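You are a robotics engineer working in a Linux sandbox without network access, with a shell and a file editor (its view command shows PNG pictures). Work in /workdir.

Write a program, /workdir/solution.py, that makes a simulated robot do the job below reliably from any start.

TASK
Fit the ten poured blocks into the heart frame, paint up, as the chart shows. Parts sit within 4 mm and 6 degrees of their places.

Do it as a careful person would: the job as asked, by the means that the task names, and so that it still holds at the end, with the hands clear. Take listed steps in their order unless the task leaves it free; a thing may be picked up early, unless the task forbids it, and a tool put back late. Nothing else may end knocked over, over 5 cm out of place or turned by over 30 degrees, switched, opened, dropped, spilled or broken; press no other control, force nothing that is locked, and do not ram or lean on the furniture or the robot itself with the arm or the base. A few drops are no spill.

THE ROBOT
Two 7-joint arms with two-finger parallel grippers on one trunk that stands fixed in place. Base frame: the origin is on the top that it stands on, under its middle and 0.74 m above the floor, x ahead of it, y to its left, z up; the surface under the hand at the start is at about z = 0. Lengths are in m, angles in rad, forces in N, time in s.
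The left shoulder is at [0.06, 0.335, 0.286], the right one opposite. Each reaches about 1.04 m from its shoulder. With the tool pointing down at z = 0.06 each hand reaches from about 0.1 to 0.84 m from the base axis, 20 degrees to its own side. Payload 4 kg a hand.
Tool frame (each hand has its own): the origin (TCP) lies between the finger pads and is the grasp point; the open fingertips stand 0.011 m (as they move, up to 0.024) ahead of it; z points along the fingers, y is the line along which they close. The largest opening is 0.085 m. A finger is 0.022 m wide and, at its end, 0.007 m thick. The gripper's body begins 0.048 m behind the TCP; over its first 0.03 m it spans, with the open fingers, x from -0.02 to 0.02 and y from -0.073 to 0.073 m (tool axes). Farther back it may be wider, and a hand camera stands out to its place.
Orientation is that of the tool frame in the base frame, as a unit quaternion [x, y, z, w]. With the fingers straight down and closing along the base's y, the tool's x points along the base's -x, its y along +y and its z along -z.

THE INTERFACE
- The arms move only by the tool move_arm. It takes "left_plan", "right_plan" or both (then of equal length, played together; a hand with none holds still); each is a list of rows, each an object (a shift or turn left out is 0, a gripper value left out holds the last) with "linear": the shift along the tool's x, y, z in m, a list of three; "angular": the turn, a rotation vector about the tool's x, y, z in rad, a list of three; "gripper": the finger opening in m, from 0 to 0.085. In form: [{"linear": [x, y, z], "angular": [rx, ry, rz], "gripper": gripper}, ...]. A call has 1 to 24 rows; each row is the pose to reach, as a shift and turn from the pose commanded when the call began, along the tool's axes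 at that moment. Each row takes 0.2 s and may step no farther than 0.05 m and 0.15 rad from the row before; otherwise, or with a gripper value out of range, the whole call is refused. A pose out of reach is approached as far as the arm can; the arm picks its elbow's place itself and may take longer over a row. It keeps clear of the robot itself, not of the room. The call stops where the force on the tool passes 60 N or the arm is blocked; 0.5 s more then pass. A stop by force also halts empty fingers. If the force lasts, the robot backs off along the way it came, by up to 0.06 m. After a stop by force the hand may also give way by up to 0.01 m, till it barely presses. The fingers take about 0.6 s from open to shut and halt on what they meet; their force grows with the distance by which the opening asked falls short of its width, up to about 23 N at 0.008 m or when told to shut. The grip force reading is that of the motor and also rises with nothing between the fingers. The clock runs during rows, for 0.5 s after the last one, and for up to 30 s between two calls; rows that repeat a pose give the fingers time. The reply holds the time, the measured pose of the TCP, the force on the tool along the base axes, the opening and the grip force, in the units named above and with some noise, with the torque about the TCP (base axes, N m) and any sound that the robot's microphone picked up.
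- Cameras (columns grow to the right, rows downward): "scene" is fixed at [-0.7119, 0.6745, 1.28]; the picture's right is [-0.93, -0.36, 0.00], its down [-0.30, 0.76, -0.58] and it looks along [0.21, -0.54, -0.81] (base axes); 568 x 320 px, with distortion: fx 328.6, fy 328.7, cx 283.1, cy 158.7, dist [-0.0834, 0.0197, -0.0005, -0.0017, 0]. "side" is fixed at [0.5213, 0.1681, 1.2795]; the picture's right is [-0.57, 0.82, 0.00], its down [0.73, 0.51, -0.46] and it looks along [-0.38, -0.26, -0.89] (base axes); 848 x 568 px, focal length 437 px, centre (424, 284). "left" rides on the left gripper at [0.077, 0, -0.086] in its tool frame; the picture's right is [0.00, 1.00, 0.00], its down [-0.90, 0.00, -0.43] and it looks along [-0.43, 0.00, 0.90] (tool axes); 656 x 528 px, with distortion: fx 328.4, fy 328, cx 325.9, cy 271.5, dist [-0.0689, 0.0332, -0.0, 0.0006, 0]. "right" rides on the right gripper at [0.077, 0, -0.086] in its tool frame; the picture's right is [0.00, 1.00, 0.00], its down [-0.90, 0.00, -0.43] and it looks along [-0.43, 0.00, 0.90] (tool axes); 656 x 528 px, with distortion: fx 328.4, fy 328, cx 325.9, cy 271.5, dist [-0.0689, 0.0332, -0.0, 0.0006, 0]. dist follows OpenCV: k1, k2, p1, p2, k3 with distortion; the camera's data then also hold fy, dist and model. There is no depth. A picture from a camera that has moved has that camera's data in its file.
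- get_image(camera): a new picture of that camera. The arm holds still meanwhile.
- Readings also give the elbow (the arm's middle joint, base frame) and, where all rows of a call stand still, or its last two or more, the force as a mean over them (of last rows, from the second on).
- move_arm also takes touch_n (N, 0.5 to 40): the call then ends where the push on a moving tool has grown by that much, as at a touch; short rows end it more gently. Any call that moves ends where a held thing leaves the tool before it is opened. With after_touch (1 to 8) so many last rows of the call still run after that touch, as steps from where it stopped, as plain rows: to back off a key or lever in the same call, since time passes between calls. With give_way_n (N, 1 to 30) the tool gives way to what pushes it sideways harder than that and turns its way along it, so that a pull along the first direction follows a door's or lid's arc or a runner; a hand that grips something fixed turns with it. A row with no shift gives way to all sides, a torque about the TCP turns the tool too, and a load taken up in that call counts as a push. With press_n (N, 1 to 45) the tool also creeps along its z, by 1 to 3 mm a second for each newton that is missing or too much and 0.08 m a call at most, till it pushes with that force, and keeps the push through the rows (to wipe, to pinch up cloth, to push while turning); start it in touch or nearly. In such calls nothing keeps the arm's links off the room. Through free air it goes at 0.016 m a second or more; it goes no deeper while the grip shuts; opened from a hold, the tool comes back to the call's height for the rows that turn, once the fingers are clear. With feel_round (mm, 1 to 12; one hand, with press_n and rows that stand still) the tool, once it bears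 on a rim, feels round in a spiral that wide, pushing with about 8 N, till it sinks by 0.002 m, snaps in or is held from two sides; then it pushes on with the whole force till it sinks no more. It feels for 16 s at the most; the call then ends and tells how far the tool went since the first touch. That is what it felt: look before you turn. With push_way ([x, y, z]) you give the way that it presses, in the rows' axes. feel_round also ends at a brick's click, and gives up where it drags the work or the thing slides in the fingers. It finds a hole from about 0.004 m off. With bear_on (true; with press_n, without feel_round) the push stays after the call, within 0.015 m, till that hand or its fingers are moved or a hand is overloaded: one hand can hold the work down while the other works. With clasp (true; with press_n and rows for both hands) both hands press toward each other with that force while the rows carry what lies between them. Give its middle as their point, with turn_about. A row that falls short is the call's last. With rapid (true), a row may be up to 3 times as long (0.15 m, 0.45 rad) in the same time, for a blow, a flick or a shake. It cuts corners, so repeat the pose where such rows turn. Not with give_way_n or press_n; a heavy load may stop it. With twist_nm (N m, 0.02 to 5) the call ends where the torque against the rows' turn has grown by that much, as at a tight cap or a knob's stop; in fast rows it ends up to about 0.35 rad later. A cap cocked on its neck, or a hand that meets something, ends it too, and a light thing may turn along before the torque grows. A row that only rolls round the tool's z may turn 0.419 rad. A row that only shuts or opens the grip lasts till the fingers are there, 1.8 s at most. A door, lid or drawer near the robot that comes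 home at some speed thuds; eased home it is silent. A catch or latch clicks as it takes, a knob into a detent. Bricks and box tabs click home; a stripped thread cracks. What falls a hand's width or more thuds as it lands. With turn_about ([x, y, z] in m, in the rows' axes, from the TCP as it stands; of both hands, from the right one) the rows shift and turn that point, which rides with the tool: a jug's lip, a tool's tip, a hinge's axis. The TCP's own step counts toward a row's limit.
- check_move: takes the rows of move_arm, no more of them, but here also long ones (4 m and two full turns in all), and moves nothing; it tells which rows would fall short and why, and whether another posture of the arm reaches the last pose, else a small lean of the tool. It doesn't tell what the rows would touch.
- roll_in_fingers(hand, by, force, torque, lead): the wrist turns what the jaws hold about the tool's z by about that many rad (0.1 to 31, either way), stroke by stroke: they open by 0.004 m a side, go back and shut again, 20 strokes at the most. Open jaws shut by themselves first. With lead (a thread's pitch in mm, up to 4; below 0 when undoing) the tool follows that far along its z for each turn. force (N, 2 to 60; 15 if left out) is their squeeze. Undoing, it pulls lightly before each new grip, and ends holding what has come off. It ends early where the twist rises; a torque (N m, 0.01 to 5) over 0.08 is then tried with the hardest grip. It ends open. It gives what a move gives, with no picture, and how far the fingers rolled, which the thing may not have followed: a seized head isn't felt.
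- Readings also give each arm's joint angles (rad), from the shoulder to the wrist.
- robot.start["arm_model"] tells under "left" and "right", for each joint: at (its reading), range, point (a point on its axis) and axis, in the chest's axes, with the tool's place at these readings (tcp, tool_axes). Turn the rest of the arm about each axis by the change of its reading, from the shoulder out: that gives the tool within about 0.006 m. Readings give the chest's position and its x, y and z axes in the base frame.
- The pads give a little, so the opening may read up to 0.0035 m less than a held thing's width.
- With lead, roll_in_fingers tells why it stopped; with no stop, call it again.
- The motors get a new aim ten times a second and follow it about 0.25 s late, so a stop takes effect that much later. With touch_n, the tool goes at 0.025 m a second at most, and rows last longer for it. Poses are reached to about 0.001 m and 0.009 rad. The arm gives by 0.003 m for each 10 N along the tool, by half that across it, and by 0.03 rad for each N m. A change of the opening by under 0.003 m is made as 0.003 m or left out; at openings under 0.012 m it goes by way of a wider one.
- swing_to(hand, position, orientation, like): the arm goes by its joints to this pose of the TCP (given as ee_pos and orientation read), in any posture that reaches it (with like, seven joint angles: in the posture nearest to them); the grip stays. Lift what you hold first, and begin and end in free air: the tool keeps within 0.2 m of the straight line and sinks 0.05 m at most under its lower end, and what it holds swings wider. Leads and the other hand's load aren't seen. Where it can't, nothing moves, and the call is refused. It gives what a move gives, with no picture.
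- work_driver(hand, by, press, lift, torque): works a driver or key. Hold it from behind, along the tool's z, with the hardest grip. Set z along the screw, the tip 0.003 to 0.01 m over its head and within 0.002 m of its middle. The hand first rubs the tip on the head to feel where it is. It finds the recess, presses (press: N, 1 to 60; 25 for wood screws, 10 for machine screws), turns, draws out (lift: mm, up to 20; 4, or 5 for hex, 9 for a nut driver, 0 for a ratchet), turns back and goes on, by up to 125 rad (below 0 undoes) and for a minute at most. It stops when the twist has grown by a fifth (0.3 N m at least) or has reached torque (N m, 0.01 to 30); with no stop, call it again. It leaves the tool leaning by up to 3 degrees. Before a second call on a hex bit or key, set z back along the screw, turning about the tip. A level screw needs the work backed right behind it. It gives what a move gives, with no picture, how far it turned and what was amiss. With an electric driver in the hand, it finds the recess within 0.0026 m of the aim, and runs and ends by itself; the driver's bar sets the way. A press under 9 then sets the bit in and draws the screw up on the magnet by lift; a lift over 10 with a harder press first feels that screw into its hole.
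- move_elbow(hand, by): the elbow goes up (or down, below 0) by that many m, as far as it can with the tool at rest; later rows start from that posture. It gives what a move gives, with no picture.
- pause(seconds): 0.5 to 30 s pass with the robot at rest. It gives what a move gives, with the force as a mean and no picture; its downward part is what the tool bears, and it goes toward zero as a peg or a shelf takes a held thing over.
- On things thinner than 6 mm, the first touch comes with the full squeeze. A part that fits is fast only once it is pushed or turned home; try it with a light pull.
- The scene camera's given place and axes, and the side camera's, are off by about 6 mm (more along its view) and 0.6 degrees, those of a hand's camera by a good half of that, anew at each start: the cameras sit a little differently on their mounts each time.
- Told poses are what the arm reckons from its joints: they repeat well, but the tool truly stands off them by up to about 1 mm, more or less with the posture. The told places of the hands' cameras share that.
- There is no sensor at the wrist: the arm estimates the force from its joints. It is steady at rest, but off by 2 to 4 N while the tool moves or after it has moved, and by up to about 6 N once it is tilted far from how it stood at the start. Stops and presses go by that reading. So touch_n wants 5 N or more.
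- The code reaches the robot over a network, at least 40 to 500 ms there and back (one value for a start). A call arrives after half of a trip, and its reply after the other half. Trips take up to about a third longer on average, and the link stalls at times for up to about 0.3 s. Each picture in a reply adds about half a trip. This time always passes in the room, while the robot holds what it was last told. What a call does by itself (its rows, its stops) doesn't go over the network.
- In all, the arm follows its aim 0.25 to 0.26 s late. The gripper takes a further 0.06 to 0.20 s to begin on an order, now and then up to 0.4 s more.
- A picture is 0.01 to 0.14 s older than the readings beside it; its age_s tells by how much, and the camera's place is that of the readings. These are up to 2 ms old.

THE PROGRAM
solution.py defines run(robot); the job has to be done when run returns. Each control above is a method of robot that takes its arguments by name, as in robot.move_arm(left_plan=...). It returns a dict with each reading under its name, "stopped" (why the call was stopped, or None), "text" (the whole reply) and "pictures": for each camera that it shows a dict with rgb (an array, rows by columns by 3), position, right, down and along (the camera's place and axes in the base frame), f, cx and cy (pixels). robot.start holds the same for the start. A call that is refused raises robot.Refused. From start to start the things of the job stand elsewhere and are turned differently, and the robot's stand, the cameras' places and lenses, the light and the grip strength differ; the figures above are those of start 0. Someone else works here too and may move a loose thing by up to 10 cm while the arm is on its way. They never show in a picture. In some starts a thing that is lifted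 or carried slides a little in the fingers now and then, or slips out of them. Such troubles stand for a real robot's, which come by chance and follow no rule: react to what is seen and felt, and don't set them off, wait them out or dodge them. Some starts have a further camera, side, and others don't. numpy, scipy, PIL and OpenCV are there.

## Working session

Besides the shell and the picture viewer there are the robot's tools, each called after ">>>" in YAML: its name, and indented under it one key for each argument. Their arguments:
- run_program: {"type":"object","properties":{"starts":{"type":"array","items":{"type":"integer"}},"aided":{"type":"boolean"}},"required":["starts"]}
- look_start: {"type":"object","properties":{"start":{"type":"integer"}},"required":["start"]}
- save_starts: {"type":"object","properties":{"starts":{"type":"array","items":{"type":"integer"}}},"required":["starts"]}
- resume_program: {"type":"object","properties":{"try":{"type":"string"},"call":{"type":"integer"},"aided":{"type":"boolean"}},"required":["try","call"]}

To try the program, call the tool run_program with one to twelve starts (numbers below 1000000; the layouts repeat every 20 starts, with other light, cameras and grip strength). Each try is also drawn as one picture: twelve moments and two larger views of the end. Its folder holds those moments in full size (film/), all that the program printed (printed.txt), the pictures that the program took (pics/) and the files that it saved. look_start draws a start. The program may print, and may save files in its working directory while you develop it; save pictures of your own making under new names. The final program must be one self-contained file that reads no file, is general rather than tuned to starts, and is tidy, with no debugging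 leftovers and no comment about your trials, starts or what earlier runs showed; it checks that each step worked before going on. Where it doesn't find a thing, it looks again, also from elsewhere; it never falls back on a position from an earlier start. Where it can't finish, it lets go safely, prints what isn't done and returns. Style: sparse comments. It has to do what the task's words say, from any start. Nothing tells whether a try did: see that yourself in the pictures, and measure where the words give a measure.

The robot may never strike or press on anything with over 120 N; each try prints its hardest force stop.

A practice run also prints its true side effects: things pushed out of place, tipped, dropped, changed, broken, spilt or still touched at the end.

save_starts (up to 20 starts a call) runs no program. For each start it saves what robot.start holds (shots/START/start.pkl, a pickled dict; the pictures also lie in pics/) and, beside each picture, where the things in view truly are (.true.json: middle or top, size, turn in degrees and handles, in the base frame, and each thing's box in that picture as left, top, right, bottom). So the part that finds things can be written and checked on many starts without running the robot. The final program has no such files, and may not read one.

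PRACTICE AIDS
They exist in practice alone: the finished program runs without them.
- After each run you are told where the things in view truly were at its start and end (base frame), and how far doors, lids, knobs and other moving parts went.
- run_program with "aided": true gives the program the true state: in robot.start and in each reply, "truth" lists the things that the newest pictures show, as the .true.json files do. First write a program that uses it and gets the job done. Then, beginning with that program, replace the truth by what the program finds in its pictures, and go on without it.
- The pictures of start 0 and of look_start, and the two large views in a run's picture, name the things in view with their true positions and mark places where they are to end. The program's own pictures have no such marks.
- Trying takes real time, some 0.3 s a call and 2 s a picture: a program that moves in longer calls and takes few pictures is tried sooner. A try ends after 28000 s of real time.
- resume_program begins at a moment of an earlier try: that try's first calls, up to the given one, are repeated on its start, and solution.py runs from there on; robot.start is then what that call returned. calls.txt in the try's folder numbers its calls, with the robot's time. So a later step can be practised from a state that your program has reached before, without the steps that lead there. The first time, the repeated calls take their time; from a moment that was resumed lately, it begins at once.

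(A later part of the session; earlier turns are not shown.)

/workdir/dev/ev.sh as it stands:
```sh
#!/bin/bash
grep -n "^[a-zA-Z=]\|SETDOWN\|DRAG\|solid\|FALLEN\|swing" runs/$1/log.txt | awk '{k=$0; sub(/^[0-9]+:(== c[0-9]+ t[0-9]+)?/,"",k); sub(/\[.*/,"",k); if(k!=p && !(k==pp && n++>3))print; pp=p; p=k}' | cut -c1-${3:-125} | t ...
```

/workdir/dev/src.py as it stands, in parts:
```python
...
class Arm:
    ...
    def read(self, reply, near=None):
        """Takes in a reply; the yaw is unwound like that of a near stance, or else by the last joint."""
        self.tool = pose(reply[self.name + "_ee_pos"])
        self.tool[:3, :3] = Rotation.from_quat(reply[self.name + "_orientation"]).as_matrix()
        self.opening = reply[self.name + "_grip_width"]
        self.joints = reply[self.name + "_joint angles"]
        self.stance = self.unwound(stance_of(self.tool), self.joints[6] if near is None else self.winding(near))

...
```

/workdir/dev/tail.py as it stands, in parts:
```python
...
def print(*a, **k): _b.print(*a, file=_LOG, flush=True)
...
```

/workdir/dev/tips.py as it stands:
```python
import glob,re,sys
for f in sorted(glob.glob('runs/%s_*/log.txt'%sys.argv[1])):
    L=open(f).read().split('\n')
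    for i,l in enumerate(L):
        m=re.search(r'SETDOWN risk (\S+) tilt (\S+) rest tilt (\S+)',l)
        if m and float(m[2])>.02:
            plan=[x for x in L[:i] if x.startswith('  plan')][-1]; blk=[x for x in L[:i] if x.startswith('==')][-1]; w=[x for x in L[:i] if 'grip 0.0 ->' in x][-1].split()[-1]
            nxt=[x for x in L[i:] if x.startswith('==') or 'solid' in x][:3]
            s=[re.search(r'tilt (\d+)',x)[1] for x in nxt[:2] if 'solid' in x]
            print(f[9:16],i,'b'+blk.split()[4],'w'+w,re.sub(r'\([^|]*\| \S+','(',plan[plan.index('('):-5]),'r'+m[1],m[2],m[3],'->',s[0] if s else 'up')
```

```bash
cd /workdir && python3 dev/tips.py 017; dev/ev.sh 017_start3 22 130; dev/ev.sh 017_start0 25 130
```

```text
start0/ 257 b2 w35.3 ( 0.850 0.00) ( -0.641 -0.49) r0.0 1.57 1.57 -> 91
start0/ 294 b2 w35.3 ( 0.415 -0.42) ( -0.816 0.00) r1.1 0.32 0.00 -> up
start0/ 469 b4 w35.3 ( -0.850 0.00) ( 0.624 -0.37) r0.3 1.65 1.57 -> 89
start0/ 503 b4 w35.7 ( 0.236 0.34) ( -0.784 0.00) r1.6 0.52 0.00 -> up
start0/ 550 b6 w35.3 ( 0.450 0.00) ( -0.702 -0.47) r1.2 1.92 1.57 -> 90
start0/ 585 b6 w35.3 ( -0.402 0.49) ( 0.808 0.00) r1.0 0.32 0.00 -> up
start0/ 724 b8 w42.2 ( -0.450 0.00) ( 1.005 0.00) r1.6 1.57 1.57 -> 90
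start0/ 760 b8 w35.3 ( -0.650 0.00) ( 0.805 0.00) r0.4 0.12 0.00 -> up
start0/ 851 b9 w42.2 ( -0.250 0.00) ( -0.247 0.00) r0.0 1.57 1.57 -> 91
start0/ 885 b9 w42.2 ( -0.850 0.00) ( 0.000 -1.03) r3.1 0.56 0.00 -> 91
start0/ 925 b9 w42.2 ( 0.850 0.00) ( 0.000 1.04) r3.1 0.56 0.00 -> 91
start0/ 962 b9 w42.6 ( 0.850 -0.03) ( 0.000 1.01) r2.9 0.56 0.00 -> up
start11 197 b2 w35.2 ( -0.850 0.00) ( 0.672 0.51) r0.1 1.57 1.57 -> 91
start11 233 b2 w35.2 ( 0.595 -0.47) ( -0.784 0.00) r0.5 0.16 0.00 -> up
start11 520 b3 w35.2 ( 0.850 0.00) ( 0.810 0.00) r0.2 0.04 0.00 -> up
start11 631 b4 w35.2 ( -0.450 0.00) ( 0.792 -0.40) r1.3 1.85 1.57 -> 90
start11 667 b4 w35.6 ( 0.236 0.34) ( -0.801 0.00) r1.6 0.52 0.00 -> up
start11 713 b5 w35.2 ( -0.411 0.45) ( 0.819 0.00) r1.1 0.32 0.00 -> up
start11 795 b6 w31.2 ( 0.000 -0.04) ( 0.000 -1.01) r3.2 0.56 0.00 -> up
start11 900 b7 w35.2 ( -0.850 0.00) ( 0.520 0.44) r0.5 1.71 1.57 -> 92
start11 936 b7 w31.2 ( 0.000 0.04) ( 0.000 -1.01) r3.4 0.56 0.00 -> up
start2/ 167 b2 w30.7 ( -0.000 0.00) ( 0.000 1.01) r3.4 0.56 0.00 -> up
start2/ 251 b3 w30.7 ( 0.000 0.00) ( 0.000 -1.01) r5.4 0.56 0.00 -> up
start2/ 334 b5 w35.6 ( -0.595 0.47) ( 0.793 0.00) r0.4 0.12 0.00 -> up
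start2/ 491 b4 w31.2 ( 0.000 0.00) ( -0.000 -0.99) r5.5 0.60 0.00 -> up
start2/ 565 b6 w35.1 ( -0.850 0.00) ( 0.623 0.53) r0.0 1.57 1.57 -> 92
start2/ 601 b6 w35.6 ( 0.583 -0.52) ( -0.790 0.00) r0.5 0.16 0.00 -> up
start2/ 763 b7 w30.7 ( 0.000 0.00) ( 0.000 -0.97) r7.3 0.60 0.00 -> up
start3/ 122 b0 w35.2 ( -0.850 0.00) ( 1.099 0.00) r9.9 1.20 0.00 -> up
start3/ 221 b2 w35.2 ( -0.597 0.47) ( 0.802 0.00) r0.4 0.12 0.00 -> up
start3/ 341 b3 w30.8 ( 0.000 0.00) ( 0.000 0.99) r3.4 0.60 0.00 -> up
start3/ 458 b5 w35.2 ( 0.250 0.00) ( -0.872 -0.53) r2.7 1.93 1.57 -> 90
start3/ 492 b5 w35.2 ( -0.593 0.48) ( 0.796 0.00) r0.4 0.12 0.00 -> up
start3/ 722 b8 w42.0 ( 0.649 -0.05) ( -0.819 0.00) r0.5 1.57 1.57 -> 90
start3/ 757 b8 w35.2 ( -0.450 -0.03) ( 0.809 0.00) r1.0 0.32 0.00 -> up
start3/ 859 b9 w35.2 ( -0.850 0.00) ( 0.606 0.57) r0.2 1.61 1.57 -> 90
start6/ 124 b0 w20.0 ( 0.000 0.00) ( -0.000 0.95) r2.8 0.64 0.00 -> up
start6/ 199 b1 w35.7 ( 0.649 0.05) ( 0.000 1.09) r14.7 1.95 1.57 -> 178
start6/ 233 b1 w35.7 ( -0.849 -0.06) ( 1.094 0.00) r9.9 1.20 0.00 -> up
start6/ 360 b2 w31.3 ( 0.000 0.00) ( 0.000 0.98) r4.4 0.60 0.00 -> up
start6/ 491 b4 w30.8 ( 0.000 0.00) ( 0.000 0.98) r5.4 0.60 0.00 -> up
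start6/ 537 b5 w31.3 ( 0.000 0.00) ( 0.000 -0.99) r4.4 0.60 0.00 -> up
start6/ 664 b7 w31.3 ( 0.000 -0.03) ( -0.000 0.97) r7.3 0.60 0.00 -> up
start6/ 831 b9 w35.2 ( 0.000 0.00) ( 0.000 1.00) r2.9 2.13 1.57 -> 91
start6/ 867 b9 w42.1 ( -0.850 0.00) ( -0.000 1.03) r3.0 0.56 0.00 -> 90
start6/ 903 b9 w42.1 ( 0.850 0.00) ( 0.000 -1.02) r3.0 0.56 0.00 -> 89
start6/ 942 b9 w42.1 ( -0.850 0.00) ( 0.782 0.00) r1.2 1.56 1.57 -> up
start9/ 146 b0 w19.9 ( -0.250 0.00) ( 0.000 0.79) r2.4 0.80 0.00 -> up
start9/ 298 b6 w31.1 ( 0.000 0.00) ( 0.000 -1.00) r3.4 0.56 0.00 -> up
start9/ 444 b4 w30.8 ( -0.000 0.00) ( 0.000 -1.01) r5.4 0.56 0.00 -> up
start9/ 790 b7 w30.8 ( 0.000 0.00) ( 0.000 0.99) r3.4 0.60 0.00 -> up
815:== c622 t1083 block 9 lower tall block [ 289.23 -425.59   41.74]
826:TOSS table 9 (289.2 -422.8 118.5 | -1.409 0.075 -1.03)
830:lower tall block: tossed
836:== c638 t1104 block 9 lower tall block None
848:  FALLEN? pic160 4 [ 357.19 -387.82   31.  ]
849:  solid lower tall block 0.24 [ 355.56 -390.2    20.23] tilt 179 low -1.1
851:== c654 t1126 block 9 lower tall block [ 356.45 -390.25   -0.77]
860:  SETDOWN risk 0.2 tilt 1.61 rest tilt 1.57 [ 346.69 -470.     34.62]
870:== c667 t1164 block 9 lower tall block None
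882:  FALLEN? pic167 4 [ 334.73 -463.76   31.  ]
883:  solid lower tall block 0.32 [ 340.47 -449.79   34.74] tilt 90 low -0.6
885:== c684 t1191 block 9 lower tall block [ 347.13 -469.71   34.27]
894:  SETDOWN risk 0.0 tilt 0.00 rest tilt 0.00 [ 390.61 -501.52   42.  ]
905:== c697 t1231 block 9 lower tall block [ 390.11 -501.22   41.71]
933:lower tall block: the block is not in its place
952:lower tall block: there is no room for the block
956:  SETDOWN risk 0.0 tilt 0.00 rest tilt 0.00 [ 190.04 -126.24   42.  ]
970:== c738 t1291 block 8 upper tall block [ 436.96 -202.06   61.83]
997:== c755 t1315 block 0 left low block [ 410.06 -129.37   40.12]
999:  DRAG 2 [-0.02 -3.35 -0.  ]
1007:Traceback (most recent call last):
1043:RuntimeError: practice watchdog
816:TOSS table 9 (218.4 -532.6 121.3 | -4.301 -0.013 -0.89)
820:lower tall block: tossed
826:== c645 t1233 block 9 lower tall block None
839:  FALLEN? pic163 4 [ 181.14 -523.55   31.  ]
840:  solid lower tall block 0.31 [ 176.37 -503.22   17.8 ] tilt 91 low -0.7
842:== c662 t1261 block 9 lower tall block [ 169.3  -522.99   16.9 ]
852:  SETDOWN risk 0.0 tilt 1.57 rest tilt 1.57 [ 224.05 -503.87   17.5 ]
862:== c677 t1303 block 9 lower tall block None
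874:  FALLEN? pic170 4 [ 223.97 -498.38   31.  ]
875:  solid lower tall block 0.29 [ 215.36 -484.23   17.73] tilt 91 low -0.8
877:== c693 t1327 block 9 lower tall block [ 224.52 -503.12   16.79]
886:  SETDOWN risk 3.1 tilt 0.56 rest tilt 0.00 [ 295.1  -494.48   42.  ]
896:== c708 t1376 block 9 lower tall block None
910:  FALLEN? pic177 4 [ 240.13 -521.31   31.  ]
911:  solid lower tall block 0.28 [ 256.08 -504.23   18.4 ] tilt 91 low -0.3
913:== c726 t1405 block 9 lower tall block [ 235.19 -506.19   17.42]
918:  swing left dt6.6 [-0.86 -0.04  0.05  1.73  0.    1.46  0.  ] None
926:  SETDOWN risk 3.1 tilt 0.56 rest tilt 0.00 [ 275.22 -447.28   42.  ]
936:== c744 t1459 block 9 lower tall block None
950:  FALLEN? pic184 4 [ 217.02 -449.26   31.  ]
951:  solid lower tall block 0.30 [ 233.73 -445.74   18.26] tilt 91 low -0.4
953:== c764 t1501 block 9 lower tall block [ 212.79 -447.11   17.21]
963:  SETDOWN risk 2.9 tilt 0.56 rest tilt 0.00 [ 300.64 -422.57   42.  ]
970:Traceback (most recent call last):
1005:RuntimeError: practice watchdog
```

```bash
cd /workdir && sed -n 905,1006p runs/017_start3/log.txt | cut -c1-210
```

```text
== c697 t1231 block 9 lower tall block [ 390.11 -501.22   41.71]
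  entry [0. 0.] room 1.10 now [  299.83    35.12   -20.53     2.48    -8.21 -1735.68]
  plan right cost 0.47 (390.1 -501.3 56.0 | -4.883 0.000 0.00) (356.9 -201.2 76.3 | -3.148 0.000 0.00) True
  c699 t1234 r -> (390.1 -501.3 101.0 | -4.883 0.000 0.00) err [ 1.   -0.73  0.09  5.35  6.93 -2.  ] F [0.1, -0.7, 0.7] w56.4 q3567 0.2 -0.2 0.6 -1.1 e0.66 
  pic171 frame False (390.7 -201.4 29.3 -1.577) fit 0.71/0.10 missing [] measured [9] strangers [] low 
  c701 t1237 r -> (390.1 -501.8 56.0 | -4.889 0.000 0.00) err [-0.91  0.29 -0.21 -0.38 -4.1   1.78] F [-0.8, -0.2, -0.5] w56.4 q3567 0.2 -0.2 0.5 -1.0 e0.64 
  c702 grip 0.0 -> 35.2
  pic172 frame False (390.7 -201.4 29.3 -1.577) fit 0.00/0.00 missing [] measured [9] strangers [] low 
  c704 t1240 r -> (389.4 -501.5 128.7 | -4.889 -0.006 0.00) err [-0.1   0.3   0.45  0.    0.    0.  ] F [-1.0, 0.3, -1.2] w35.2 q3567 0.3 -0.2 0.7 -1.1 e0.67 
  held True [1.0, 1.0, 0.98] [ 0.58 -0.04  0.06  1.43  4.31 -6.85]
  entry [0. 0.] room 1.10 now [  299.9     33.86   -20.14     0.26     6.   -1748.47]
  c705 t1245 r -> (356.9 -200.6 128.6 | -3.141 -0.001 0.00) err [ 0.71 -0.29 -1.66 -4.7  -0.55  4.  ] F [-1.3, -0.4, -0.5] w35.2 q3567 -0.3 0.2 0.7 -0.6 e0.68 
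  held True [0.97] [ 0.59 -0.03  0.06  0.53  5.09 -7.66]
  pic173 frame True (390.2 -201.6 29.0 -1.578) fit 0.98/0.33 missing [] measured [0, 1, 2, 3, 4, 5, 6, 7, 8] strangers [] low 
  entry [0.   0.25] room 1.28 now [ 0.14  1.28 50.75 -1.91  0.92 -4.85]
  c707 t1247 r -> (356.6 -200.8 123.1 | -3.141 -0.001 0.00) err [ 0.32  0.11  0.09  3.15 -1.46  4.  ] F [-1.6, -0.6, -0.1] w35.2 q3567 -0.3 0.2 0.7 -0.6 e0.68 
  held True [0.97] [ 0.59 -0.04  0.05 -0.19  5.89 -7.65]
  pic174 frame True (390.5 -201.8 28.9 -1.578) fit 0.93/0.33 missing [] measured [0, 1, 2, 3, 4, 5, 6, 7, 8] strangers [] low 
  entry [0.   0.25] room 1.26 now [-0.2   0.24 47.09 -2.65  1.57  3.71]
  c709 t1252 r -> (356.9 -200.9 77.1 | -3.141 0.000 0.00) err [-0.2   0.04  0.29  3.71 -0.16 -6.  ] F [-1.1, -1.5, -0.3] w35.2 q3567 -0.2 0.2 0.5 -0.6 e0.66 
  held True [0.96] [ 0.6  -0.05  0.04 -0.68  6.66 -7.41]
  pic175 frame True (397.3 -201.6 29.2 -1.578) fit 0.94/0.28 missing [] measured [0, 1, 2, 3, 4, 5, 6, 8] strangers [] low  7:0.23/0.72
  seat [ 1.13 -2.88] now [ 0.13 -6.75  0.97 -1.73 12.59  4.19]
  c711 t1254 r -> (360.6 -201.8 75.9 | -3.142 0.001 0.00) err [-2.16 -0.16  0.47 -5.81 -6.65  0.02] F [-5.6, -2.1, 0.8] w35.2 q3567 -0.2 0.2 0.5 -0.6 e0.66 
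  c712 grip 56.0 -> 56.4
  c713 t1258 r -> (358.4 -202.0 136.3 | -3.148 -0.006 0.00) err [ 1.5   0.6  -0.2   0.   10.01  1.97] F [-1.3, -0.7, -1.1] w56.4 q3567 -0.3 0.1 0.7 -0.6 e0.69 
  pic176 frame True (398.3 -201.6 29.2 -1.578) fit 0.66/0.48 missing [] measured [0, 1, 2, 3, 4, 5, 6, 7, 8, 9] strangers [] low  7:0.39/0.99 7:0.40/1.00
  in frame: 0(-0.9 -8.5 0.0 0.2°) 1(1.3 -7.9 0.0 0.0°) 2(-1.5 -7.8 0.0 0.5°) 3(-0.9 -7.8 -0.0 -1.4°) 4(-1.0 -8.4 0.0 0.5°) 5(1.5 -7.3 0.0 -0.1°) 6(1.9 -6.8 0.1 0.1°) 7(1.4 -7.4 0.0 -0.0°) 8(-0.1 -7.2 0.0 -0.3°)
lower tall block: the block is not in its place
  RECOVER
  c715 t1260 r -> (359.9 -201.4 156.1 | -3.148 0.004 0.00) err [ 0.6 -0.2  0.2  0.   0.   0. ] F [-0.8, -0.4, -1.9] w56.4 q3567 -0.3 0.1 0.8 -0.5 e0.69 
  c716 grip 56.0 -> 56.4
  pic177 frame True (399.5 -201.6 28.8 -1.579) fit 0.62/0.52 missing [] measured [0, 1, 2, 3, 4, 5, 6, 7, 8, 9] strangers [] low 
== c717 t1261 block 9 lower tall block [ 358.53 -202.24   61.84]
  plan right cost 0.52 (358.6 -202.2 75.8 | -3.153 0.000 0.00) (365.7 -201.3 75.8 | -3.149 -0.000 0.00) True
  c719 t1264 r -> (358.6 -202.2 120.8 | -3.153 0.000 0.00) err [-0.39  0.24 -0.71  5.67  0.01  4.  ] F [-0.4, -0.1, -0.3] w56.4 q3567 -0.3 0.2 0.6 -0.6 e0.68 
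  pic178 frame True (399.8 -202.2 28.4 -1.578) fit 0.64/0.48 missing [] measured [0, 1, 2, 3, 4, 5, 6, 7, 8, 9] strangers [] low 
  c721 t1267 r -> (358.3 -202.6 75.5 | -3.154 -0.001 0.00) err [-0.04  0.23  0.54 -1.54 -3.13 -7.97] F [-1.1, -0.1, -0.2] w56.4 q3567 -0.2 0.2 0.5 -0.6 e0.66 
  c722 grip 0.0 -> 35.2
  pic179 frame False (399.8 -202.2 28.4 -1.578) fit 0.89/0.30 missing [] measured [] strangers [] low 
  c724 t1271 r -> (358.6 -202.5 127.7 | -3.158 -0.004 -0.01) err [-0.4  -0.3   0.17  0.    0.    0.  ] F [-1.0, -0.3, -0.5] w35.2 q3567 -0.3 0.1 0.7 -0.5 e0.68 
  held True [0.94, 0.94, 0.99] [ 0.   -0.06  0.25  0.47 -0.03  0.  ]
  entry [ 1.5 -4. ] room -2.87 now [ 0.52 -7.44  0.54 -3.11  7.94 -8.5 ]
  c725 t1273 r -> (362.0 -203.4 127.4 | -3.149 -0.000 0.00) err [-0.28  0.49 -0.73  1.5   2.49  3.99] F [-1.9, -0.9, -0.4] w35.2 q3567 -0.3 0.1 0.7 -0.6 e0.68 
  held True [0.95, 0.95, 0.95] [ 0.51 -0.45  0.31 -1.39 -0.27 -1.19]
  pic180 frame True (400.0 -201.9 28.8 -1.580) fit 0.68/0.47 missing [] measured [0, 1, 2, 3, 4, 5, 6, 7, 8] strangers [] low 
  entry [ 1.5 -4. ] room -2.87 now [ 1.96 -4.8  50.98 -0.11 -4.29  2.33]
lower tall block: there is no room for the block
  RECOVER
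  c727 grip 0.0 -> 35.2
  c728 t1276 r -> (362.6 -203.1 127.9 | -3.148 0.002 0.00) err [ 0.    0.   -0.47  0.    0.    0.  ] F [-1.6, -0.4, -0.2] w35.2 q3567 -0.3 0.1 0.7 -0.6 e0.68 
  SETDOWN risk 0.0 tilt 0.00 rest tilt 0.00 [ 190.04 -126.24   42.  ]
  c729 t1279 r -> (190.5 -125.7 127.8 | -3.148 0.001 0.00) err [-0.68  0.34  0.62 -0.01 -3.39  2.01] F [-0.4, -1.0, -0.2] w35.2 q3567 -0.4 0.1 0.6 -1.1 e0.70 
  held True [0.9, 0.9, 0.9] [ 0.49 -0.43  0.34 -2.11 -0.44 -2.47]
  pic181 frame False (400.0 -201.9 28.8 -1.580) fit 0.00/0.15 missing [] measured [] strangers [] low 
  c731 t1283 r -> (190.4 -125.8 63.9 | -3.146 0.002 0.00) err [ 0.35  0.36 -0.02 -1.31  5.87 -6.02] F [-0.7, 0.3, -0.7] w35.2 q3567 -0.2 0.3 0.3 -1.3 e0.68 
   STOP stopped in row 7 (right hand): the force on the tool changed by as much as  | []
  c732 t1285 r -> (190.4 -125.8 54.7 | -3.146 0.002 0.00) err [ 0.65  0.16  1.08  0.71 -8.1   2.01] F [-1.3, -0.1, 0.3] w35.2 q3567 -0.2 0.3 0.3 -1.3 e0.67 FAILED
  c733 grip 56.0 -> 56.4
  c734 t1288 r -> (191.1 -125.5 115.8 | -3.146 -0.006 0.00) err [-0.5  -0.02  0.5   0.    2.   -0.  ] F [-0.1, -0.4, 1.0] w56.4 q3567 -0.4 0.2 0.5 -1.2 e0.70 
  pic182 frame False (400.0 -201.9 28.8 -1.580) fit 0.00/0.14 missing [] measured [9] strangers [] low 
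  in frame: 0(-1.0 -10.1 0.0 0.3°) 1(1.2 -9.5 0.1 0.1°) 2(-1.7 -9.4 0.0 0.5°) 3(-1.0 -9.4 0.0 -1.3°) 4(-1.0 -9.9 0.0 0.5°) 5(1.4 -8.8 0.0 -0.1°) 6(1.8 -8.4 0.0 0.1°) 7(1.4 -9.0 0.0 -0.1°) 8(-0.2 -8.8 -0.0 -0.2°
  c736 t1290 r -> (190.6 -125.5 150.0 | -3.146 -0.004 0.00) err [-0.4 -0.2 -0.5  0.   0.   0. ] F [-1.1, -0.7, -1.0] w56.4 q3567 -0.4 0.1 0.7 -1.1 e0.70 
  c737 grip 56.0 -> 56.4
  pic183 frame False (400.0 -201.9 28.8 -1.580) fit 0.00/0.17 missing [] measured [9] strangers [] low 
== c738 t1291 block 8 upper tall block [ 436.96 -202.06   61.83]
  plan right cost 0.52 (437.0 -202.1 75.8 | -3.155 0.000 0.00) (445.8 -202.3 75.8 | -3.151 0.000 0.00) True
  c740 t1294 r -> (437.0 -202.1 120.8 | -3.155 0.000 0.00) err [ 0.59 -0.94  1.37  0.98 -1.99  2.01] F [-1.2, 0.0, -0.4] w56.4 q3567 -0.2 0.1 0.8 -0.5 e0.66 
  pic184 frame True (390.5 -201.6 29.1 -1.579) fit 0.44/0.67 missing [] measured [1, 2, 4, 5, 6, 7, 8] strangers [] low  0:-0.04/0.58 3:0.33/0.68 7:-0.31/0.86 7:-0.07/0.84 7:0.33/0.99 7:0.30/1.00 7:0.27/1.00
  c742 t1298 r -> (437.0 -201.9 76.1 | -3.154 -0.001 0.00) err [-0.38  0.42 -0.42  2.46  9.31 -4.04] F [-0.7, 0.5, 1.0] w56.4 q3567 -0.2 0.2 0.6 -0.5 e0.64 
  c743 grip 0.0 -> 35.2
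  pic185 frame True (390.0 -201.5 29.0 -1.576) fit 0.84/0.43 missing [] measured [1, 2, 5, 8] strangers [] low  0:-0.01/0.52
  c745 t1302 r -> (436.6 -201.5 117.1 | -3.152 0.008 -0.01) err [0.8  0.4  0.71 0.   0.   0.  ] F [-0.9, -0.6, -0.1] w35.2 q3567 -0.2 0.1 0.7 -0.5 e0.66 
  held True [1.0, 1.0, -0.04] [ 0.51 -0.17  0.26 -9.54 -4.79  1.44]
  entry [ 0.5  -1.25] room 1.60 now [ 0.17  0.74  0.   -0.27  0.32 -2.98]
  c746 t1304 r -> (434.6 -201.7 117.1 | -3.149 0.010 0.00) err [-0.79 -0.37 -0.7  -2.95 -1.52  3.96] F [-0.4, -0.1, -0.2] w35.2 q3567 -0.2 0.2 0.7 -0.5 e0.66 
  held True [0.95] [ 0.51 -0.16  0.26 -9.69 -4.41  1.06]
  pic186 frame True (390.3 -201.6 28.7 -1.578) fit 0.86/0.55 missing [] measured [1, 2, 5] strangers [] low  0:0.20/0.75 0:0.23/0.73
  entry [ 0.5 -1. ] room 1.47 now [ 0.77 -2.22 40.73 -1.98 -8.07 -2.23]
  c748 t1306 r -> (435.0 -201.9 111.4 | -3.149 0.010 0.00) err [ 0.09  0.1   0.2  -2.15 -1.67  3.96] F [-0.7, -0.8, -0.2] w35.2 q3567 -0.2 0.2 0.7 -0.5 e0.66 
  held True [0.95, 0.95, 0.95] [ 0.51 -0.16  0.26 -9.83 -4.1   0.98]
  pic187 frame True (390.6 -201.5 28.7 -1.578) fit 0.79/0.56 missing [] measured [1, 2, 5] strangers [] low  0:0.19/0.74 0:0.21/0.71
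  entry [ 0.5 -1. ] room 1.47 now [ 0.57 -1.18 35.86 -3.1  -8.03 -1.8 ]
  c750 t1310 r -> (435.3 -201.8 76.7 | -3.150 0.010 0.00) err [ 0.4   0.29  0.26 -1.78  0.14 -6.05] F [-1.4, -0.2, -0.9] w35.2 q3567 -0.2 0.2 0.6 -0.5 e0.64 
  held True [0.95, 0.95, 0.95] [ 0.52 -0.17  0.25 -9.99 -3.82  0.47]
  pic188 frame True (390.3 -201.6 29.1 -1.576) fit 0.77/0.46 missing [] measured [1, 2, 5] strangers [] low  0:0.02/0.55
  seat [0. 1.] now [ 0.1  -0.28  0.86 -1.71  1.63 -4.13]
  c752 t1312 r -> (437.0 -201.3 75.6 | -3.147 0.010 0.00) err [-0.28 -0.28  0.16  1.9  -1.98  3.98] F [-1.9, -1.7, -0.1] w35.2 q3567 -0.2 0.2 0.6 -0.5 e0.64 
  c753 grip 56.0 -> 56.4
  c754 t1315 r -> (436.7 -201.1 134.9 | -3.146 0.008 0.00) err [0.1  0.06 0.8  2.   2.   0.01] F [-1.2, -0.7, -1.1] w56.4 q3567 -0.2 0.1 0.8 -0.5 e0.67 
  pic189 frame True (390.6 -201.6 29.1 -1.577) fit 0.87/0.61 missing [] measured [1, 2, 3, 4, 5, 6, 7, 8] strangers [] low  0:0.12/0.61 3:0.36/0.83 3:0.37/0.82 3:0.32/1.00 3:0.36/1.00 3:0.35/1.00
  in frame: 0(-1.0 -10.1 0.0 0.3°) 1(1.3 -0.0 0.0 0.0°) 2(-1.6 -0.0 0.0 0.3°) 3(-1.1 0.0 -0.0 -1.1°) 4(-1.1 -0.5 0.0 0.5°) 5(1.5 0.6 0.0 -0.1°) 6(1.8 1.1 0.1 0.1°) 7(1.3 0.5 0.0 -0.2°) 8(0.3 0.5 -0.1 0.2°)
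== c755 t1315 block 0 left low block [ 410.06 -129.37   40.12]
  entry [-1.  0.] room 0.07 now [ -0.97 -10.06   0.03  -0.61   0.13   4.42]
  DRAG 2 [-0.02 -3.35 -0.  ]
  c756 t1321 r -> (452.3 -163.6 120.4 | -4.714 0.000 0.00) err [-0.15  0.08 -0.28 -4.27 -1.42 -1.41] F [-1.0, -1.1, 0.6] w0.0 q3567 0.2 -0.1 0.8 -1.8 e0.65 
  c757 t1323 r -> (452.3 -163.6 83.4 | -4.714 0.000 0.00) err [-0.05 -0.22  0.02  4.22 -2.83 -0.  ] F [-1.4, -0.7, 0.0] w0.0 q3567 0.2 -0.2 0.7 -1.8 e0.64 
   STOP stopped in row 14 (right hand): the force on the tool changed by as much as | []
  c758 t1327 r -> (452.3 -163.6 70.4 | -4.714 0.000 0.00) err [ 0.25 -0.12  4.42 -4.27  0.    0.  ] F [-0.9, 0.5, 0.6] w0.0 q3567 0.2 -0.2 0.7 -1.8 e0.63 FAILED
  c759 t1328 r -> (452.5 -167.1 74.8 | -4.718 0.000 0.00) err [ 0.12  2.25  0.1   2.83 -2.83 -2.82] F [-1.5, 2.6, 7.1] w0.0 q3567 0.2 -0.2 0.7 -1.8 e0.63 
  c760 t1329 r -> (452.6 -164.8 134.9 | -4.715 -0.003 -0.00) err [-0.6  -1.8  -3.7  -2.83  1.41  1.41] F [0.9, -2.1, -1.0] w0.0 q3567 0.2 -0.1 0.8 -1.8 e0.66 
  c761 grip 56.0 -> 56.4
```

```bash
cd /workdir && sed -n 514,545p runs/017_start9/log.txt | cut -c1-200; cat dev/rp.py
```

```text
TOSS frame 7 (296.3 -126.3 106.0 | 2.615 0.002 0.00)
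  c399 grip 60.0 -> 59.8
  c400 t713 l -> (295.0 -126.3 144.4 | 2.622 0.010 -0.00) err [ 0.41  0.62  0.8   0.02 -2.84  4.9 ] F [0.0, 2.3, 1.5] w59.8 q3567 0.4 -0.3 1.0 -0.3 e0.62 
  c401 grip 0.0 -> 0.0
lower right medium block: tossed
  RECOVER
  c402 grip 0.0 -> 0.0
  c403 t717 l -> (295.5 -125.9 164.1 | 2.624 0.005 0.00) err [ 0.2   0.    0.3  -2.44  2.45  1.42] F [0.8, 2.1, 2.2] w0.0 q3567 0.5 -0.3 1.1 -0.3 e0.63 
  c404 grip 56.0 -> 56.0
  pic102 frame True (328.5 -122.3 29.2 -1.985) fit 0.93/0.63 missing [7] measured [0, 1, 2, 3, 4, 5, 6, 8] strangers [(0.28, -0.13), (0.24, -0.13)] low  0:0.89/0.86 0:0.90/0.86 7:0.30/1.00 7:0.20/1.00
== c405 t719 block 7 lower right medium block None
  c407 t722 l -> (291.5 -122.1 200.0 | 2.618 0.000 0.00) err [-0.26  0.37 -0.4  -2.1   1.93 -0.52] F [2.0, 2.3, 0.2] w56.0 q3567 0.5 -0.3 1.2 -0.3 e0.64 
  pic103 frame True (328.1 -121.9 28.6 -1.985) fit 0.95/0.69 missing [7] measured [0, 1, 2, 3, 4, 5, 6] strangers [(0.28, -0.13), (0.24, -0.13)] low  0:0.89/0.88 0:0.89/0.88 7:0.34/1.00 7:0.16/1.00 7:
  c409 grip 85.0 -> 84.7
  c412 t731 l -> (234.5 -129.7 165.0 | -0.166 0.000 0.00) err [ 0.41  0.59 -0.3   3.91  1.67 -4.15] F [1.2, 1.4, 1.0] w84.7 q3567 -0.2 0.2 1.0 2.0 e0.64 
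  pic104 frame True (328.2 -122.5 28.7 -1.984) fit 0.88/0.56 missing [7] measured [0, 1, 2, 3, 4, 5, 6, 8] strangers [(0.26, -0.13)] low  0:0.82/0.72 0:0.81/0.71 7:0.35/1.00 7:0.27/1.00
  c415 t736 l -> (281.9 -183.5 165.0 | 1.479 0.000 0.00) err [-0.39 -0.37  0.2   5.53  0.12  2.83] F [2.5, -0.7, 0.3] w84.7 q3567 0.2 -0.1 1.1 0.6 e0.60 
  pic105 frame True (328.0 -122.2 28.5 -1.981) fit 0.84/0.64 missing [] measured [1, 3, 4, 5, 6, 7] strangers [] low  7:0.28/1.00
== c416 t736 block 7 lower right medium block [ 280.42 -141.16   45.41]
  entry [-6.5  -4.25] room 2.67 now [   0.79  -14.96   -5.18 -140.7  -312.73  805.72]
  plan left cost 1.22 (282.2 -137.0 58.7 | 0.374 0.243 -0.23) (245.5 -296.5 45.0 | 0.374 -0.003 0.00) True
  c418 t744 l -> (278.0 -127.7 102.5 | 0.374 0.243 -0.23) err [ 0.8   0.25  0.3  -4.63 -6.17 -2.68] F [0.4, 0.4, 2.6] w56.0 q3567 -0.4 -0.1 0.5 1.8 e0.62 
  pic106 frame True (328.0 -122.5 29.2 -1.987) fit 0.93/0.39 missing [] measured [1, 2, 3, 4] strangers [] low  0:0.58/0.49 7:0.26/1.00 7:0.28/1.00
   STOP stopped in row 7 (left hand): the force on the tool changed by as much as w | []
  c420 t746 l -> (282.1 -137.1 59.3 | 0.370 0.241 -0.23) err [-1.94  4.44 22.11 -5.62  2.43  1.72] F [0.9, 0.6, 2.5] w56.0 q3567 -0.4 -0.1 0.5 1.8 e0.61 FAILED
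lower right medium block: the fingers met something on the way down
  RECOVER
  c421 t748 l -> (280.2 -132.7 150.0 | 0.364 0.243 -0.23) err [-0.1   0.    0.8   1.62 -1.1  -4.06] F [-0.3, -1.2, 0.5] w56.0 q3567 -0.4 -0.1 0.7 1.8 e0.64 
  c422 grip 56.0 -> 56.0
  pic107 frame True (328.0 -122.3 28.8 -1.985) fit 0.93/0.53 missing [7] measured [1, 2, 3, 6, 8, 9] strangers [(0.27, -0.13)] low  0:0.75/0.73 0:0.75/0.73 7:0.31/1.00 7:0.33/1.00
== c423 t749 block 7 lower right medium block None
  c425 t752 l -> (272.7 -146.6 200.0 | 0.168 0.000 0.00) err [ 0.05 -0.24 -0.5   0.2  -0.34  3.99] F [2.6, 1.3, -0.1] w56.0 q3567 -0.3 0.2 1.2 1.7 e0.63 
import sys,glob,pickle,json,time,re,os; sys.path.insert(0,'dev')
from src import *
np.set_printoptions(linewidth=200,suppress=True,precision=2)
class Run:
    def __init__(s,n):
        a,b=str(n).split('/'); s.d=f'runs/{int(a):03d}_start{b}'
        s.files=[f for f in sorted(glob.glob(s.d+'/pics/*.png'),key=lambda f:int(os.path.basename(f).split('_')[0])) if not os.path.basename(f).startswith('000')]
        s.log=open(s.d+('/log.txt' if os.path.exists(s.d+'/log.txt') else '/printed.txt')).read().split('\n'); s.rec=pickle.load(open(s.d+'/rec.pkl','rb'))
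        s.files=s.files[len(s.files)-len(s.rec):]
        s.B=[Block(*p) for p in PIECES]; s.search=None
        if os.path.exists(s.d+'/paint.pkl'):
            for b,p in zip(s.B,pickle.load(open(s.d+'/paint.pkl','rb'))): b.paint=p
    def view(s,k):
        f=s.files[k-1]; p=json.load(open(f[:-3]+'json')); p['rgb']=cv2.imread(f)[...,::-1]; r=s.rec[k-1]
        return View(p,r['mount'],r['tool'],r['opening'])
    def scene(s,k):
        """the state just before picture k"""
        st=s.rec[k-1]['state']; S=Scene([(.06,.335,.286),(.06,-.335,.286)]); S.blocks=s.B; s.search=s.search or PaintSearch(s.B); S.search=s.search
        S.set_chart(st['chart'] if st['chart'] is not None else s.rec[-1]['state']['chart']); S.frame=st['frame']; S.strangers=list(st['strangers'])
        for b,T in zip(s.B,st['poses']): b.pose=T
        S.held=None if st['held'] is None else s.B[st['held']]
        if S.held: S.held.pose=s.rec[k-1]['tool']@st['grip']
        return S
def show(ims,cols=2,scale=1,name='v/a.png'):
    ims=[np.clip(i,0,255).astype(np.uint8) for i in ims]
    while len(ims)%cols: ims.append(ims[0]*0)
    im=np.vstack([np.hstack(ims[i:i+cols]) for i in range(0,len(ims),cols)])
    cv2.imwrite(name,cv2.resize(im[...,::-1],None,fx=scale,fy=scale,interpolation=cv2.INTER_AREA if scale<1 else cv2.INTER_LINEAR))
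def overlay(v,st):
    im=v.rgb.astype(np.uint8).copy()
    def poly(T,P,c): cv2.polylines(im,[(v.project(apply(T,P))*8).astype(np.int32)],True,c,1,cv2.LINE_AA,3)
    if st['frame'] is not None: poly(st['frame'],OPENING,(0,0,255))
    for p,T in zip(PIECES,st['poses']):
        if T is not None and apply(inv(v.pose),T[:3,3])[2]>.05: poly(T,Block(*p).outline,(0,255,0))
    return im
if __name__=='__main__':
    r=Run(sys.argv[1]); ks=[int(k) for k in sys.argv[2].split(',')]
    ims=[]
    for k in ks:
        v=r.view(k); im=overlay(v,r.rec[min(k,len(r.rec)-1)]['state']) if len(sys.argv)>5 else v.rgb.astype(np.uint8); cv2.putText(im,str(k),(8,24),0,.8,(0,255,0),2); ims.append(im)
    show(ims,int(sys.argv[3]) if len(sys.argv)>3 else 2,float(sys.argv[4]) if len(sys.argv)>4 else 1)
```

```bash
cd /workdir && python3 dev/rp.py 17/3 174,175,176,177 2 1 o && cp v/a.png v/b.png && python3 dev/rp.py 17/9 104,105,106,107 2 1 o
```

```text
(no output)
```

View /workdir/v/b.png

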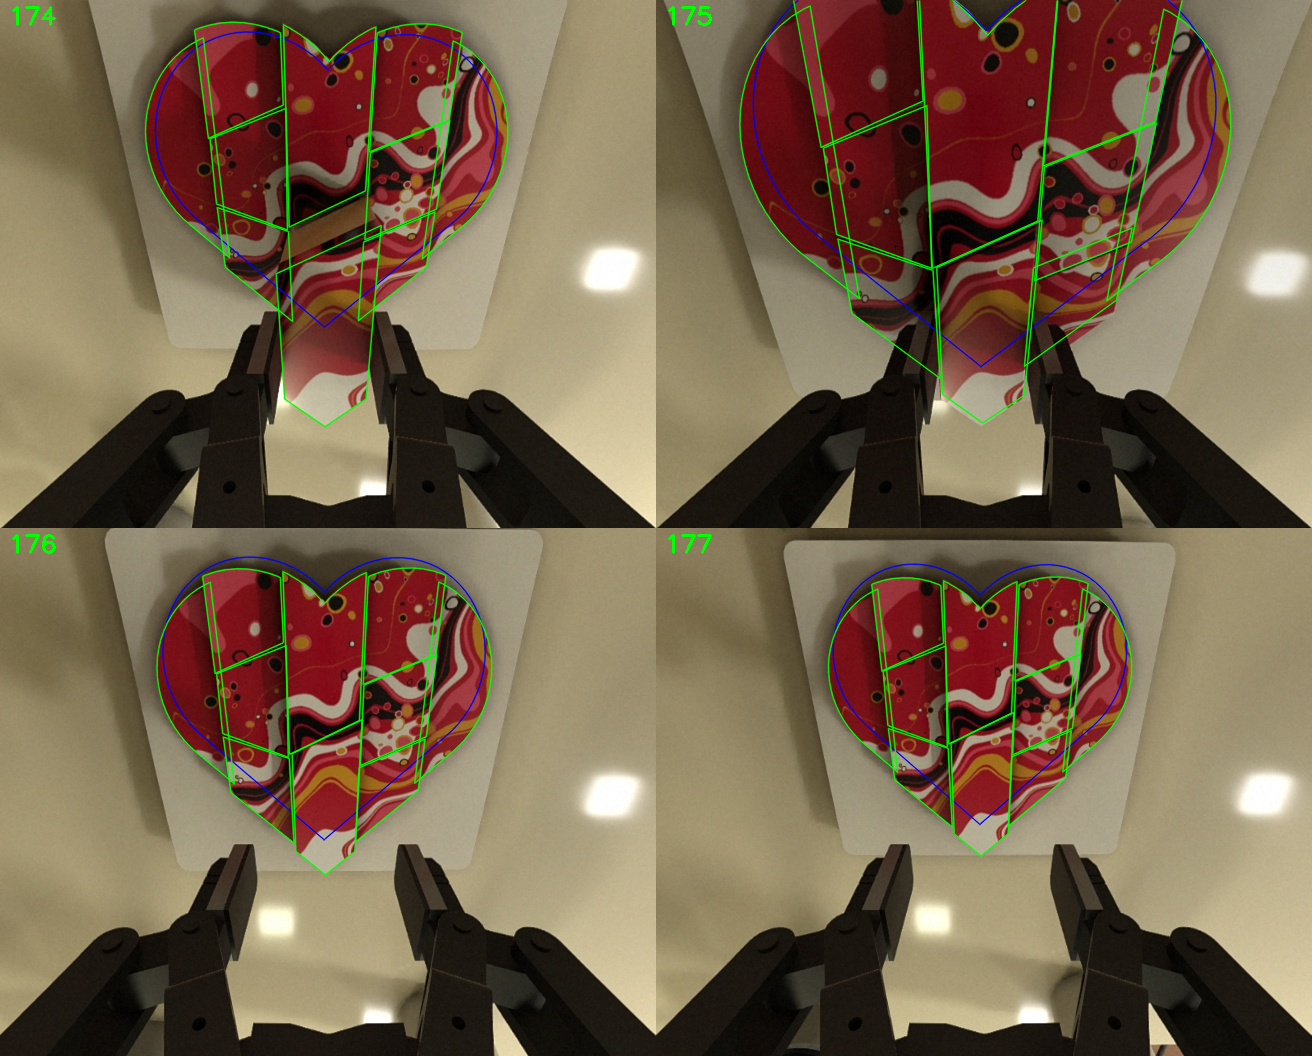

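View /workdir/v/a.png

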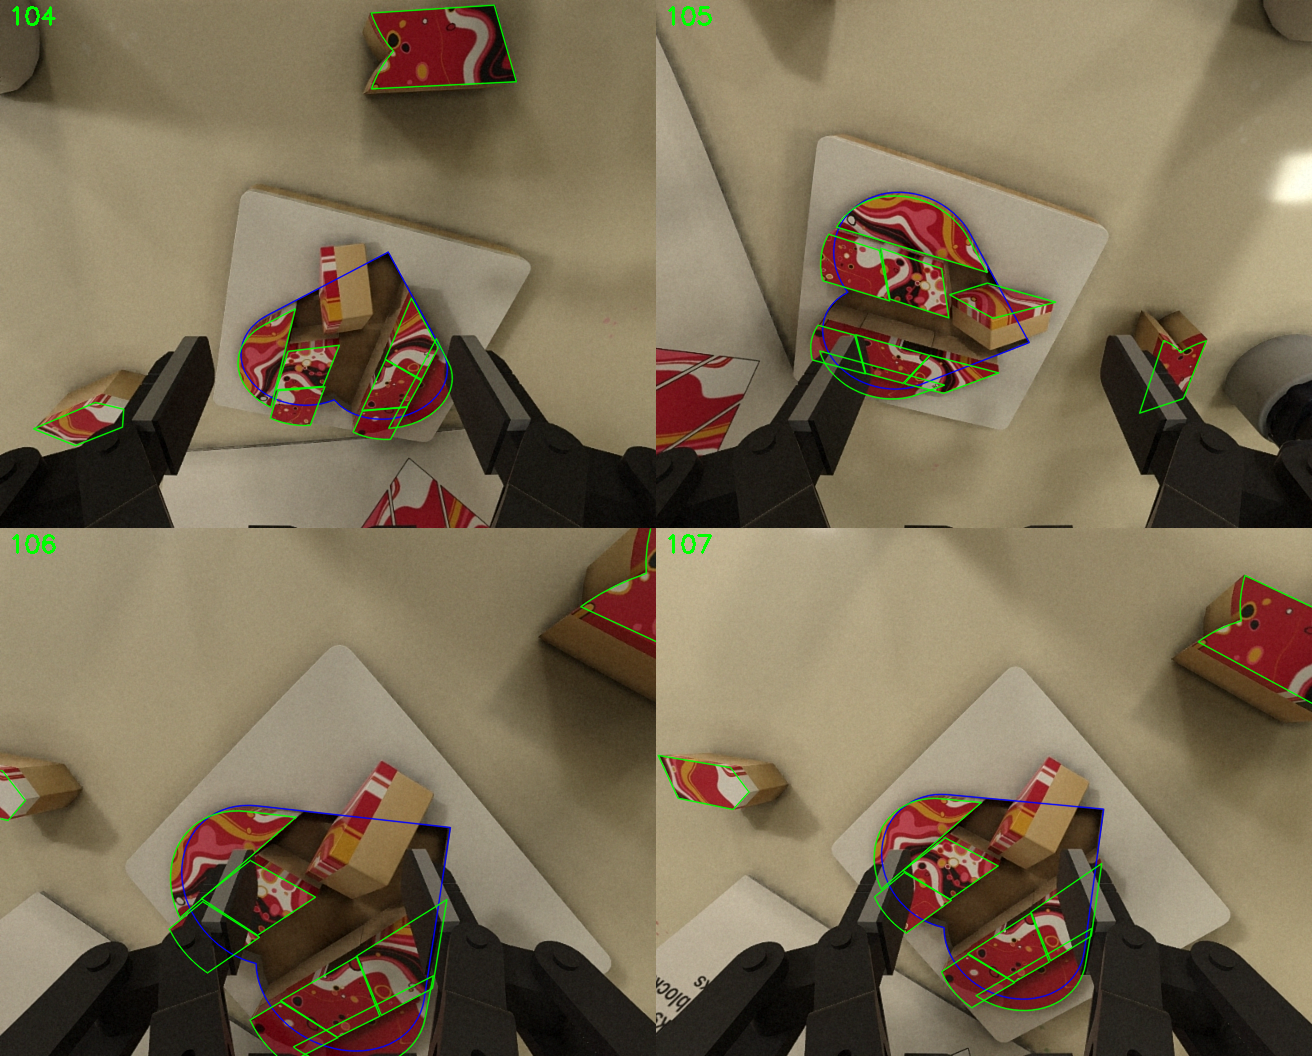

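```bash
cd /workdir && cat > dev/t_jump.py <<'E'
import re,glob,numpy as np
for d in sorted(glob.glob('runs/01[3-7]_start*')):
    try: L=open(d+'/log.txt').read().split('\n')
    except: continue
    R=[]
    for l in L:
        m=re.match(r'\s+pic(\d+) frame True \((\S+) (\S+) (\S+) (\S+)\) fit (\S+)/(\S+)',l)
        if m and int(m[1])>8: R.append([float(x) for x in m.groups()])
    R=np.array(R); med=np.median(R[:,1:3],0); e=np.linalg.norm(R[:,1:3]-med,axis=1)
    print(d[5:],len(R),'e50 %.2f e95 %.2f'%tuple(np.percentile(e,[50,95])),'score<.8: %d'%(R[:,5]<.8).sum(),[(int(r[0]),round(x,1),r[5],r[6]) for r,x in zip(R.tolist(),e.tolist()) if x>1.6][:5])
E
python3 dev/t_jump.py
grep -n " -> (" runs/017_start9/log.txt | python3 -c "
import sys,re
for l in sys.stdin:
    m=re.search(r'F \[(\S+), (\S+), (\S+)\]',l); f=[float(x) for x in m.groups()]
    x=float(re.search(r'-> \((\S+)',l)[1])
    if max(map(abs,f))>5 : print(l[:150].rstrip())
" | head -20; grep -n "STOP" runs/017_start9/log.txt | grep -v "force on the tool changed" | head
```

```text
013_start10 47 e50 0.41 e95 2.91 score<.8: 7 [(37, 2.8, 0.75, 0.39), (38, 3.0, 0.71, 0.42), (44, 5.4, 0.9, 0.76), (45, 4.4, 0.99, 0.71)]
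013_start13 44 e50 0.34 e95 1.19 score<.8: 4 [(25, 3.9, 0.93, 0.85), (26, 4.5, 0.97, 0.8)]
013_start14 38 e50 0.43 e95 1.04 score<.8: 1 [(46, 2.1, 1.0, 0.72)]
013_start16 103 e50 0.36 e95 1.93 score<.8: 26 [(38, 2.0, 1.0, 0.74), (39, 1.9, 1.0, 0.7), (40, 2.1, 1.0, 0.73), (44, 1.8, 0.98, 0.36), (45, 1.6, 0.79, 0.3)]
013_start17 43 e50 0.50 e95 1.28 score<.8: 3 [(19, 5.4, 0.98, 0.93), (20, 3.9, 1.0, 0.89)]
013_start4 49 e50 0.57 e95 1.79 score<.8: 4 [(25, 10.3, 1.0, 0.76), (26, 8.6, 0.98, 0.8), (31, 1.7, 0.78, 0.61), (33, 1.8, 0.71, 0.2)]
013_start5 42 e50 0.86 e95 1.79 score<.8: 5 [(15, 2.2, 0.99, 0.89), (16, 3.1, 0.99, 0.89), (21, 1.8, 0.96, 0.49), (27, 1.8, 0.76, 0.51), (51, 1.7, 0.9, 0.49)]
013_start7 41 e50 0.58 e95 1.99 score<.8: 0 [(15, 2.0, 0.83, 0.55), (46, 6.0, 0.93, 0.78), (47, 4.3, 0.99, 0.7)]
014_start10 61 e50 0.40 e95 1.14 score<.8: 7 [(49, 5.6, 0.94, 0.76), (50, 4.8, 0.99, 0.72)]
014_start13 38 e50 0.36 e95 1.69 score<.8: 1 [(41, 3.4, 0.93, 0.88), (42, 4.1, 1.0, 0.79)]
014_start4 48 e50 0.50 e95 1.14 score<.8: 3 [(29, 10.4, 1.0, 0.77), (30, 8.7, 1.0, 0.8)]
014_start5 34 e50 0.35 e95 1.69 score<.8: 3 [(14, 1.6, 0.91, 0.72), (15, 1.9, 0.99, 0.89), (16, 1.8, 0.99, 0.89)]
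016_start0 62 e50 0.64 e95 1.21 score<.8: 4 [(157, 2.1, 0.99, 0.55)]
016_start1 65 e50 0.42 e95 1.20 score<.8: 5 []
016_start2 46 e50 0.47 e95 1.15 score<.8: 3 [(98, 2.8, 0.76, 0.4), (100, 3.9, 0.95, 0.37)]
016_start3 56 e50 0.50 e95 1.16 score<.8: 1 [(43, 2.1, 1.0, 0.78)]
016_start6 37 e50 0.41 e95 1.19 score<.8: 3 [(18, 2.7, 0.99, 1.0)]
016_start8 75 e50 0.54 e95 1.08 score<.8: 7 [(53, 3.6, 1.0, 0.76), (54, 3.6, 1.0, 0.77)]
017_start0 54 e50 0.41 e95 0.95 score<.8: 6 [(88, 2.0, 0.63, 0.59)]
017_start11 33 e50 0.50 e95 1.25 score<.8: 1 [(33, 2.7, 0.96, 0.85)]
017_start2 96 e50 0.45 e95 1.18 score<.8: 15 [(112, 1.8, 0.98, 0.71)]
017_start3 54 e50 0.45 e95 8.32 score<.8: 10 [(35, 1.9, 0.96, 0.75), (36, 1.8, 1.0, 0.78), (175, 6.9, 0.94, 0.28), (176, 7.9, 0.66, 0.48), (177, 9.1, 0.62, 0.52)]
017_start6 45 e50 0.50 e95 1.07 score<.8: 3 [(18, 2.6, 0.99, 1.0), (19, 2.0, 0.99, 1.0)]
017_start9 117 e50 0.41 e95 1.04 score<.8: 7 []
498:  c385 t688 l -> (266.3 -294.3 30.5 | 3.802 -0.450 0.00) err [ 0.22 -0.6   1.49  1.97  2.04 -0.41] F [1.4, -1.5, 5.2] w35.3 q3567 0.1 -0.7 1.0 -1.
```

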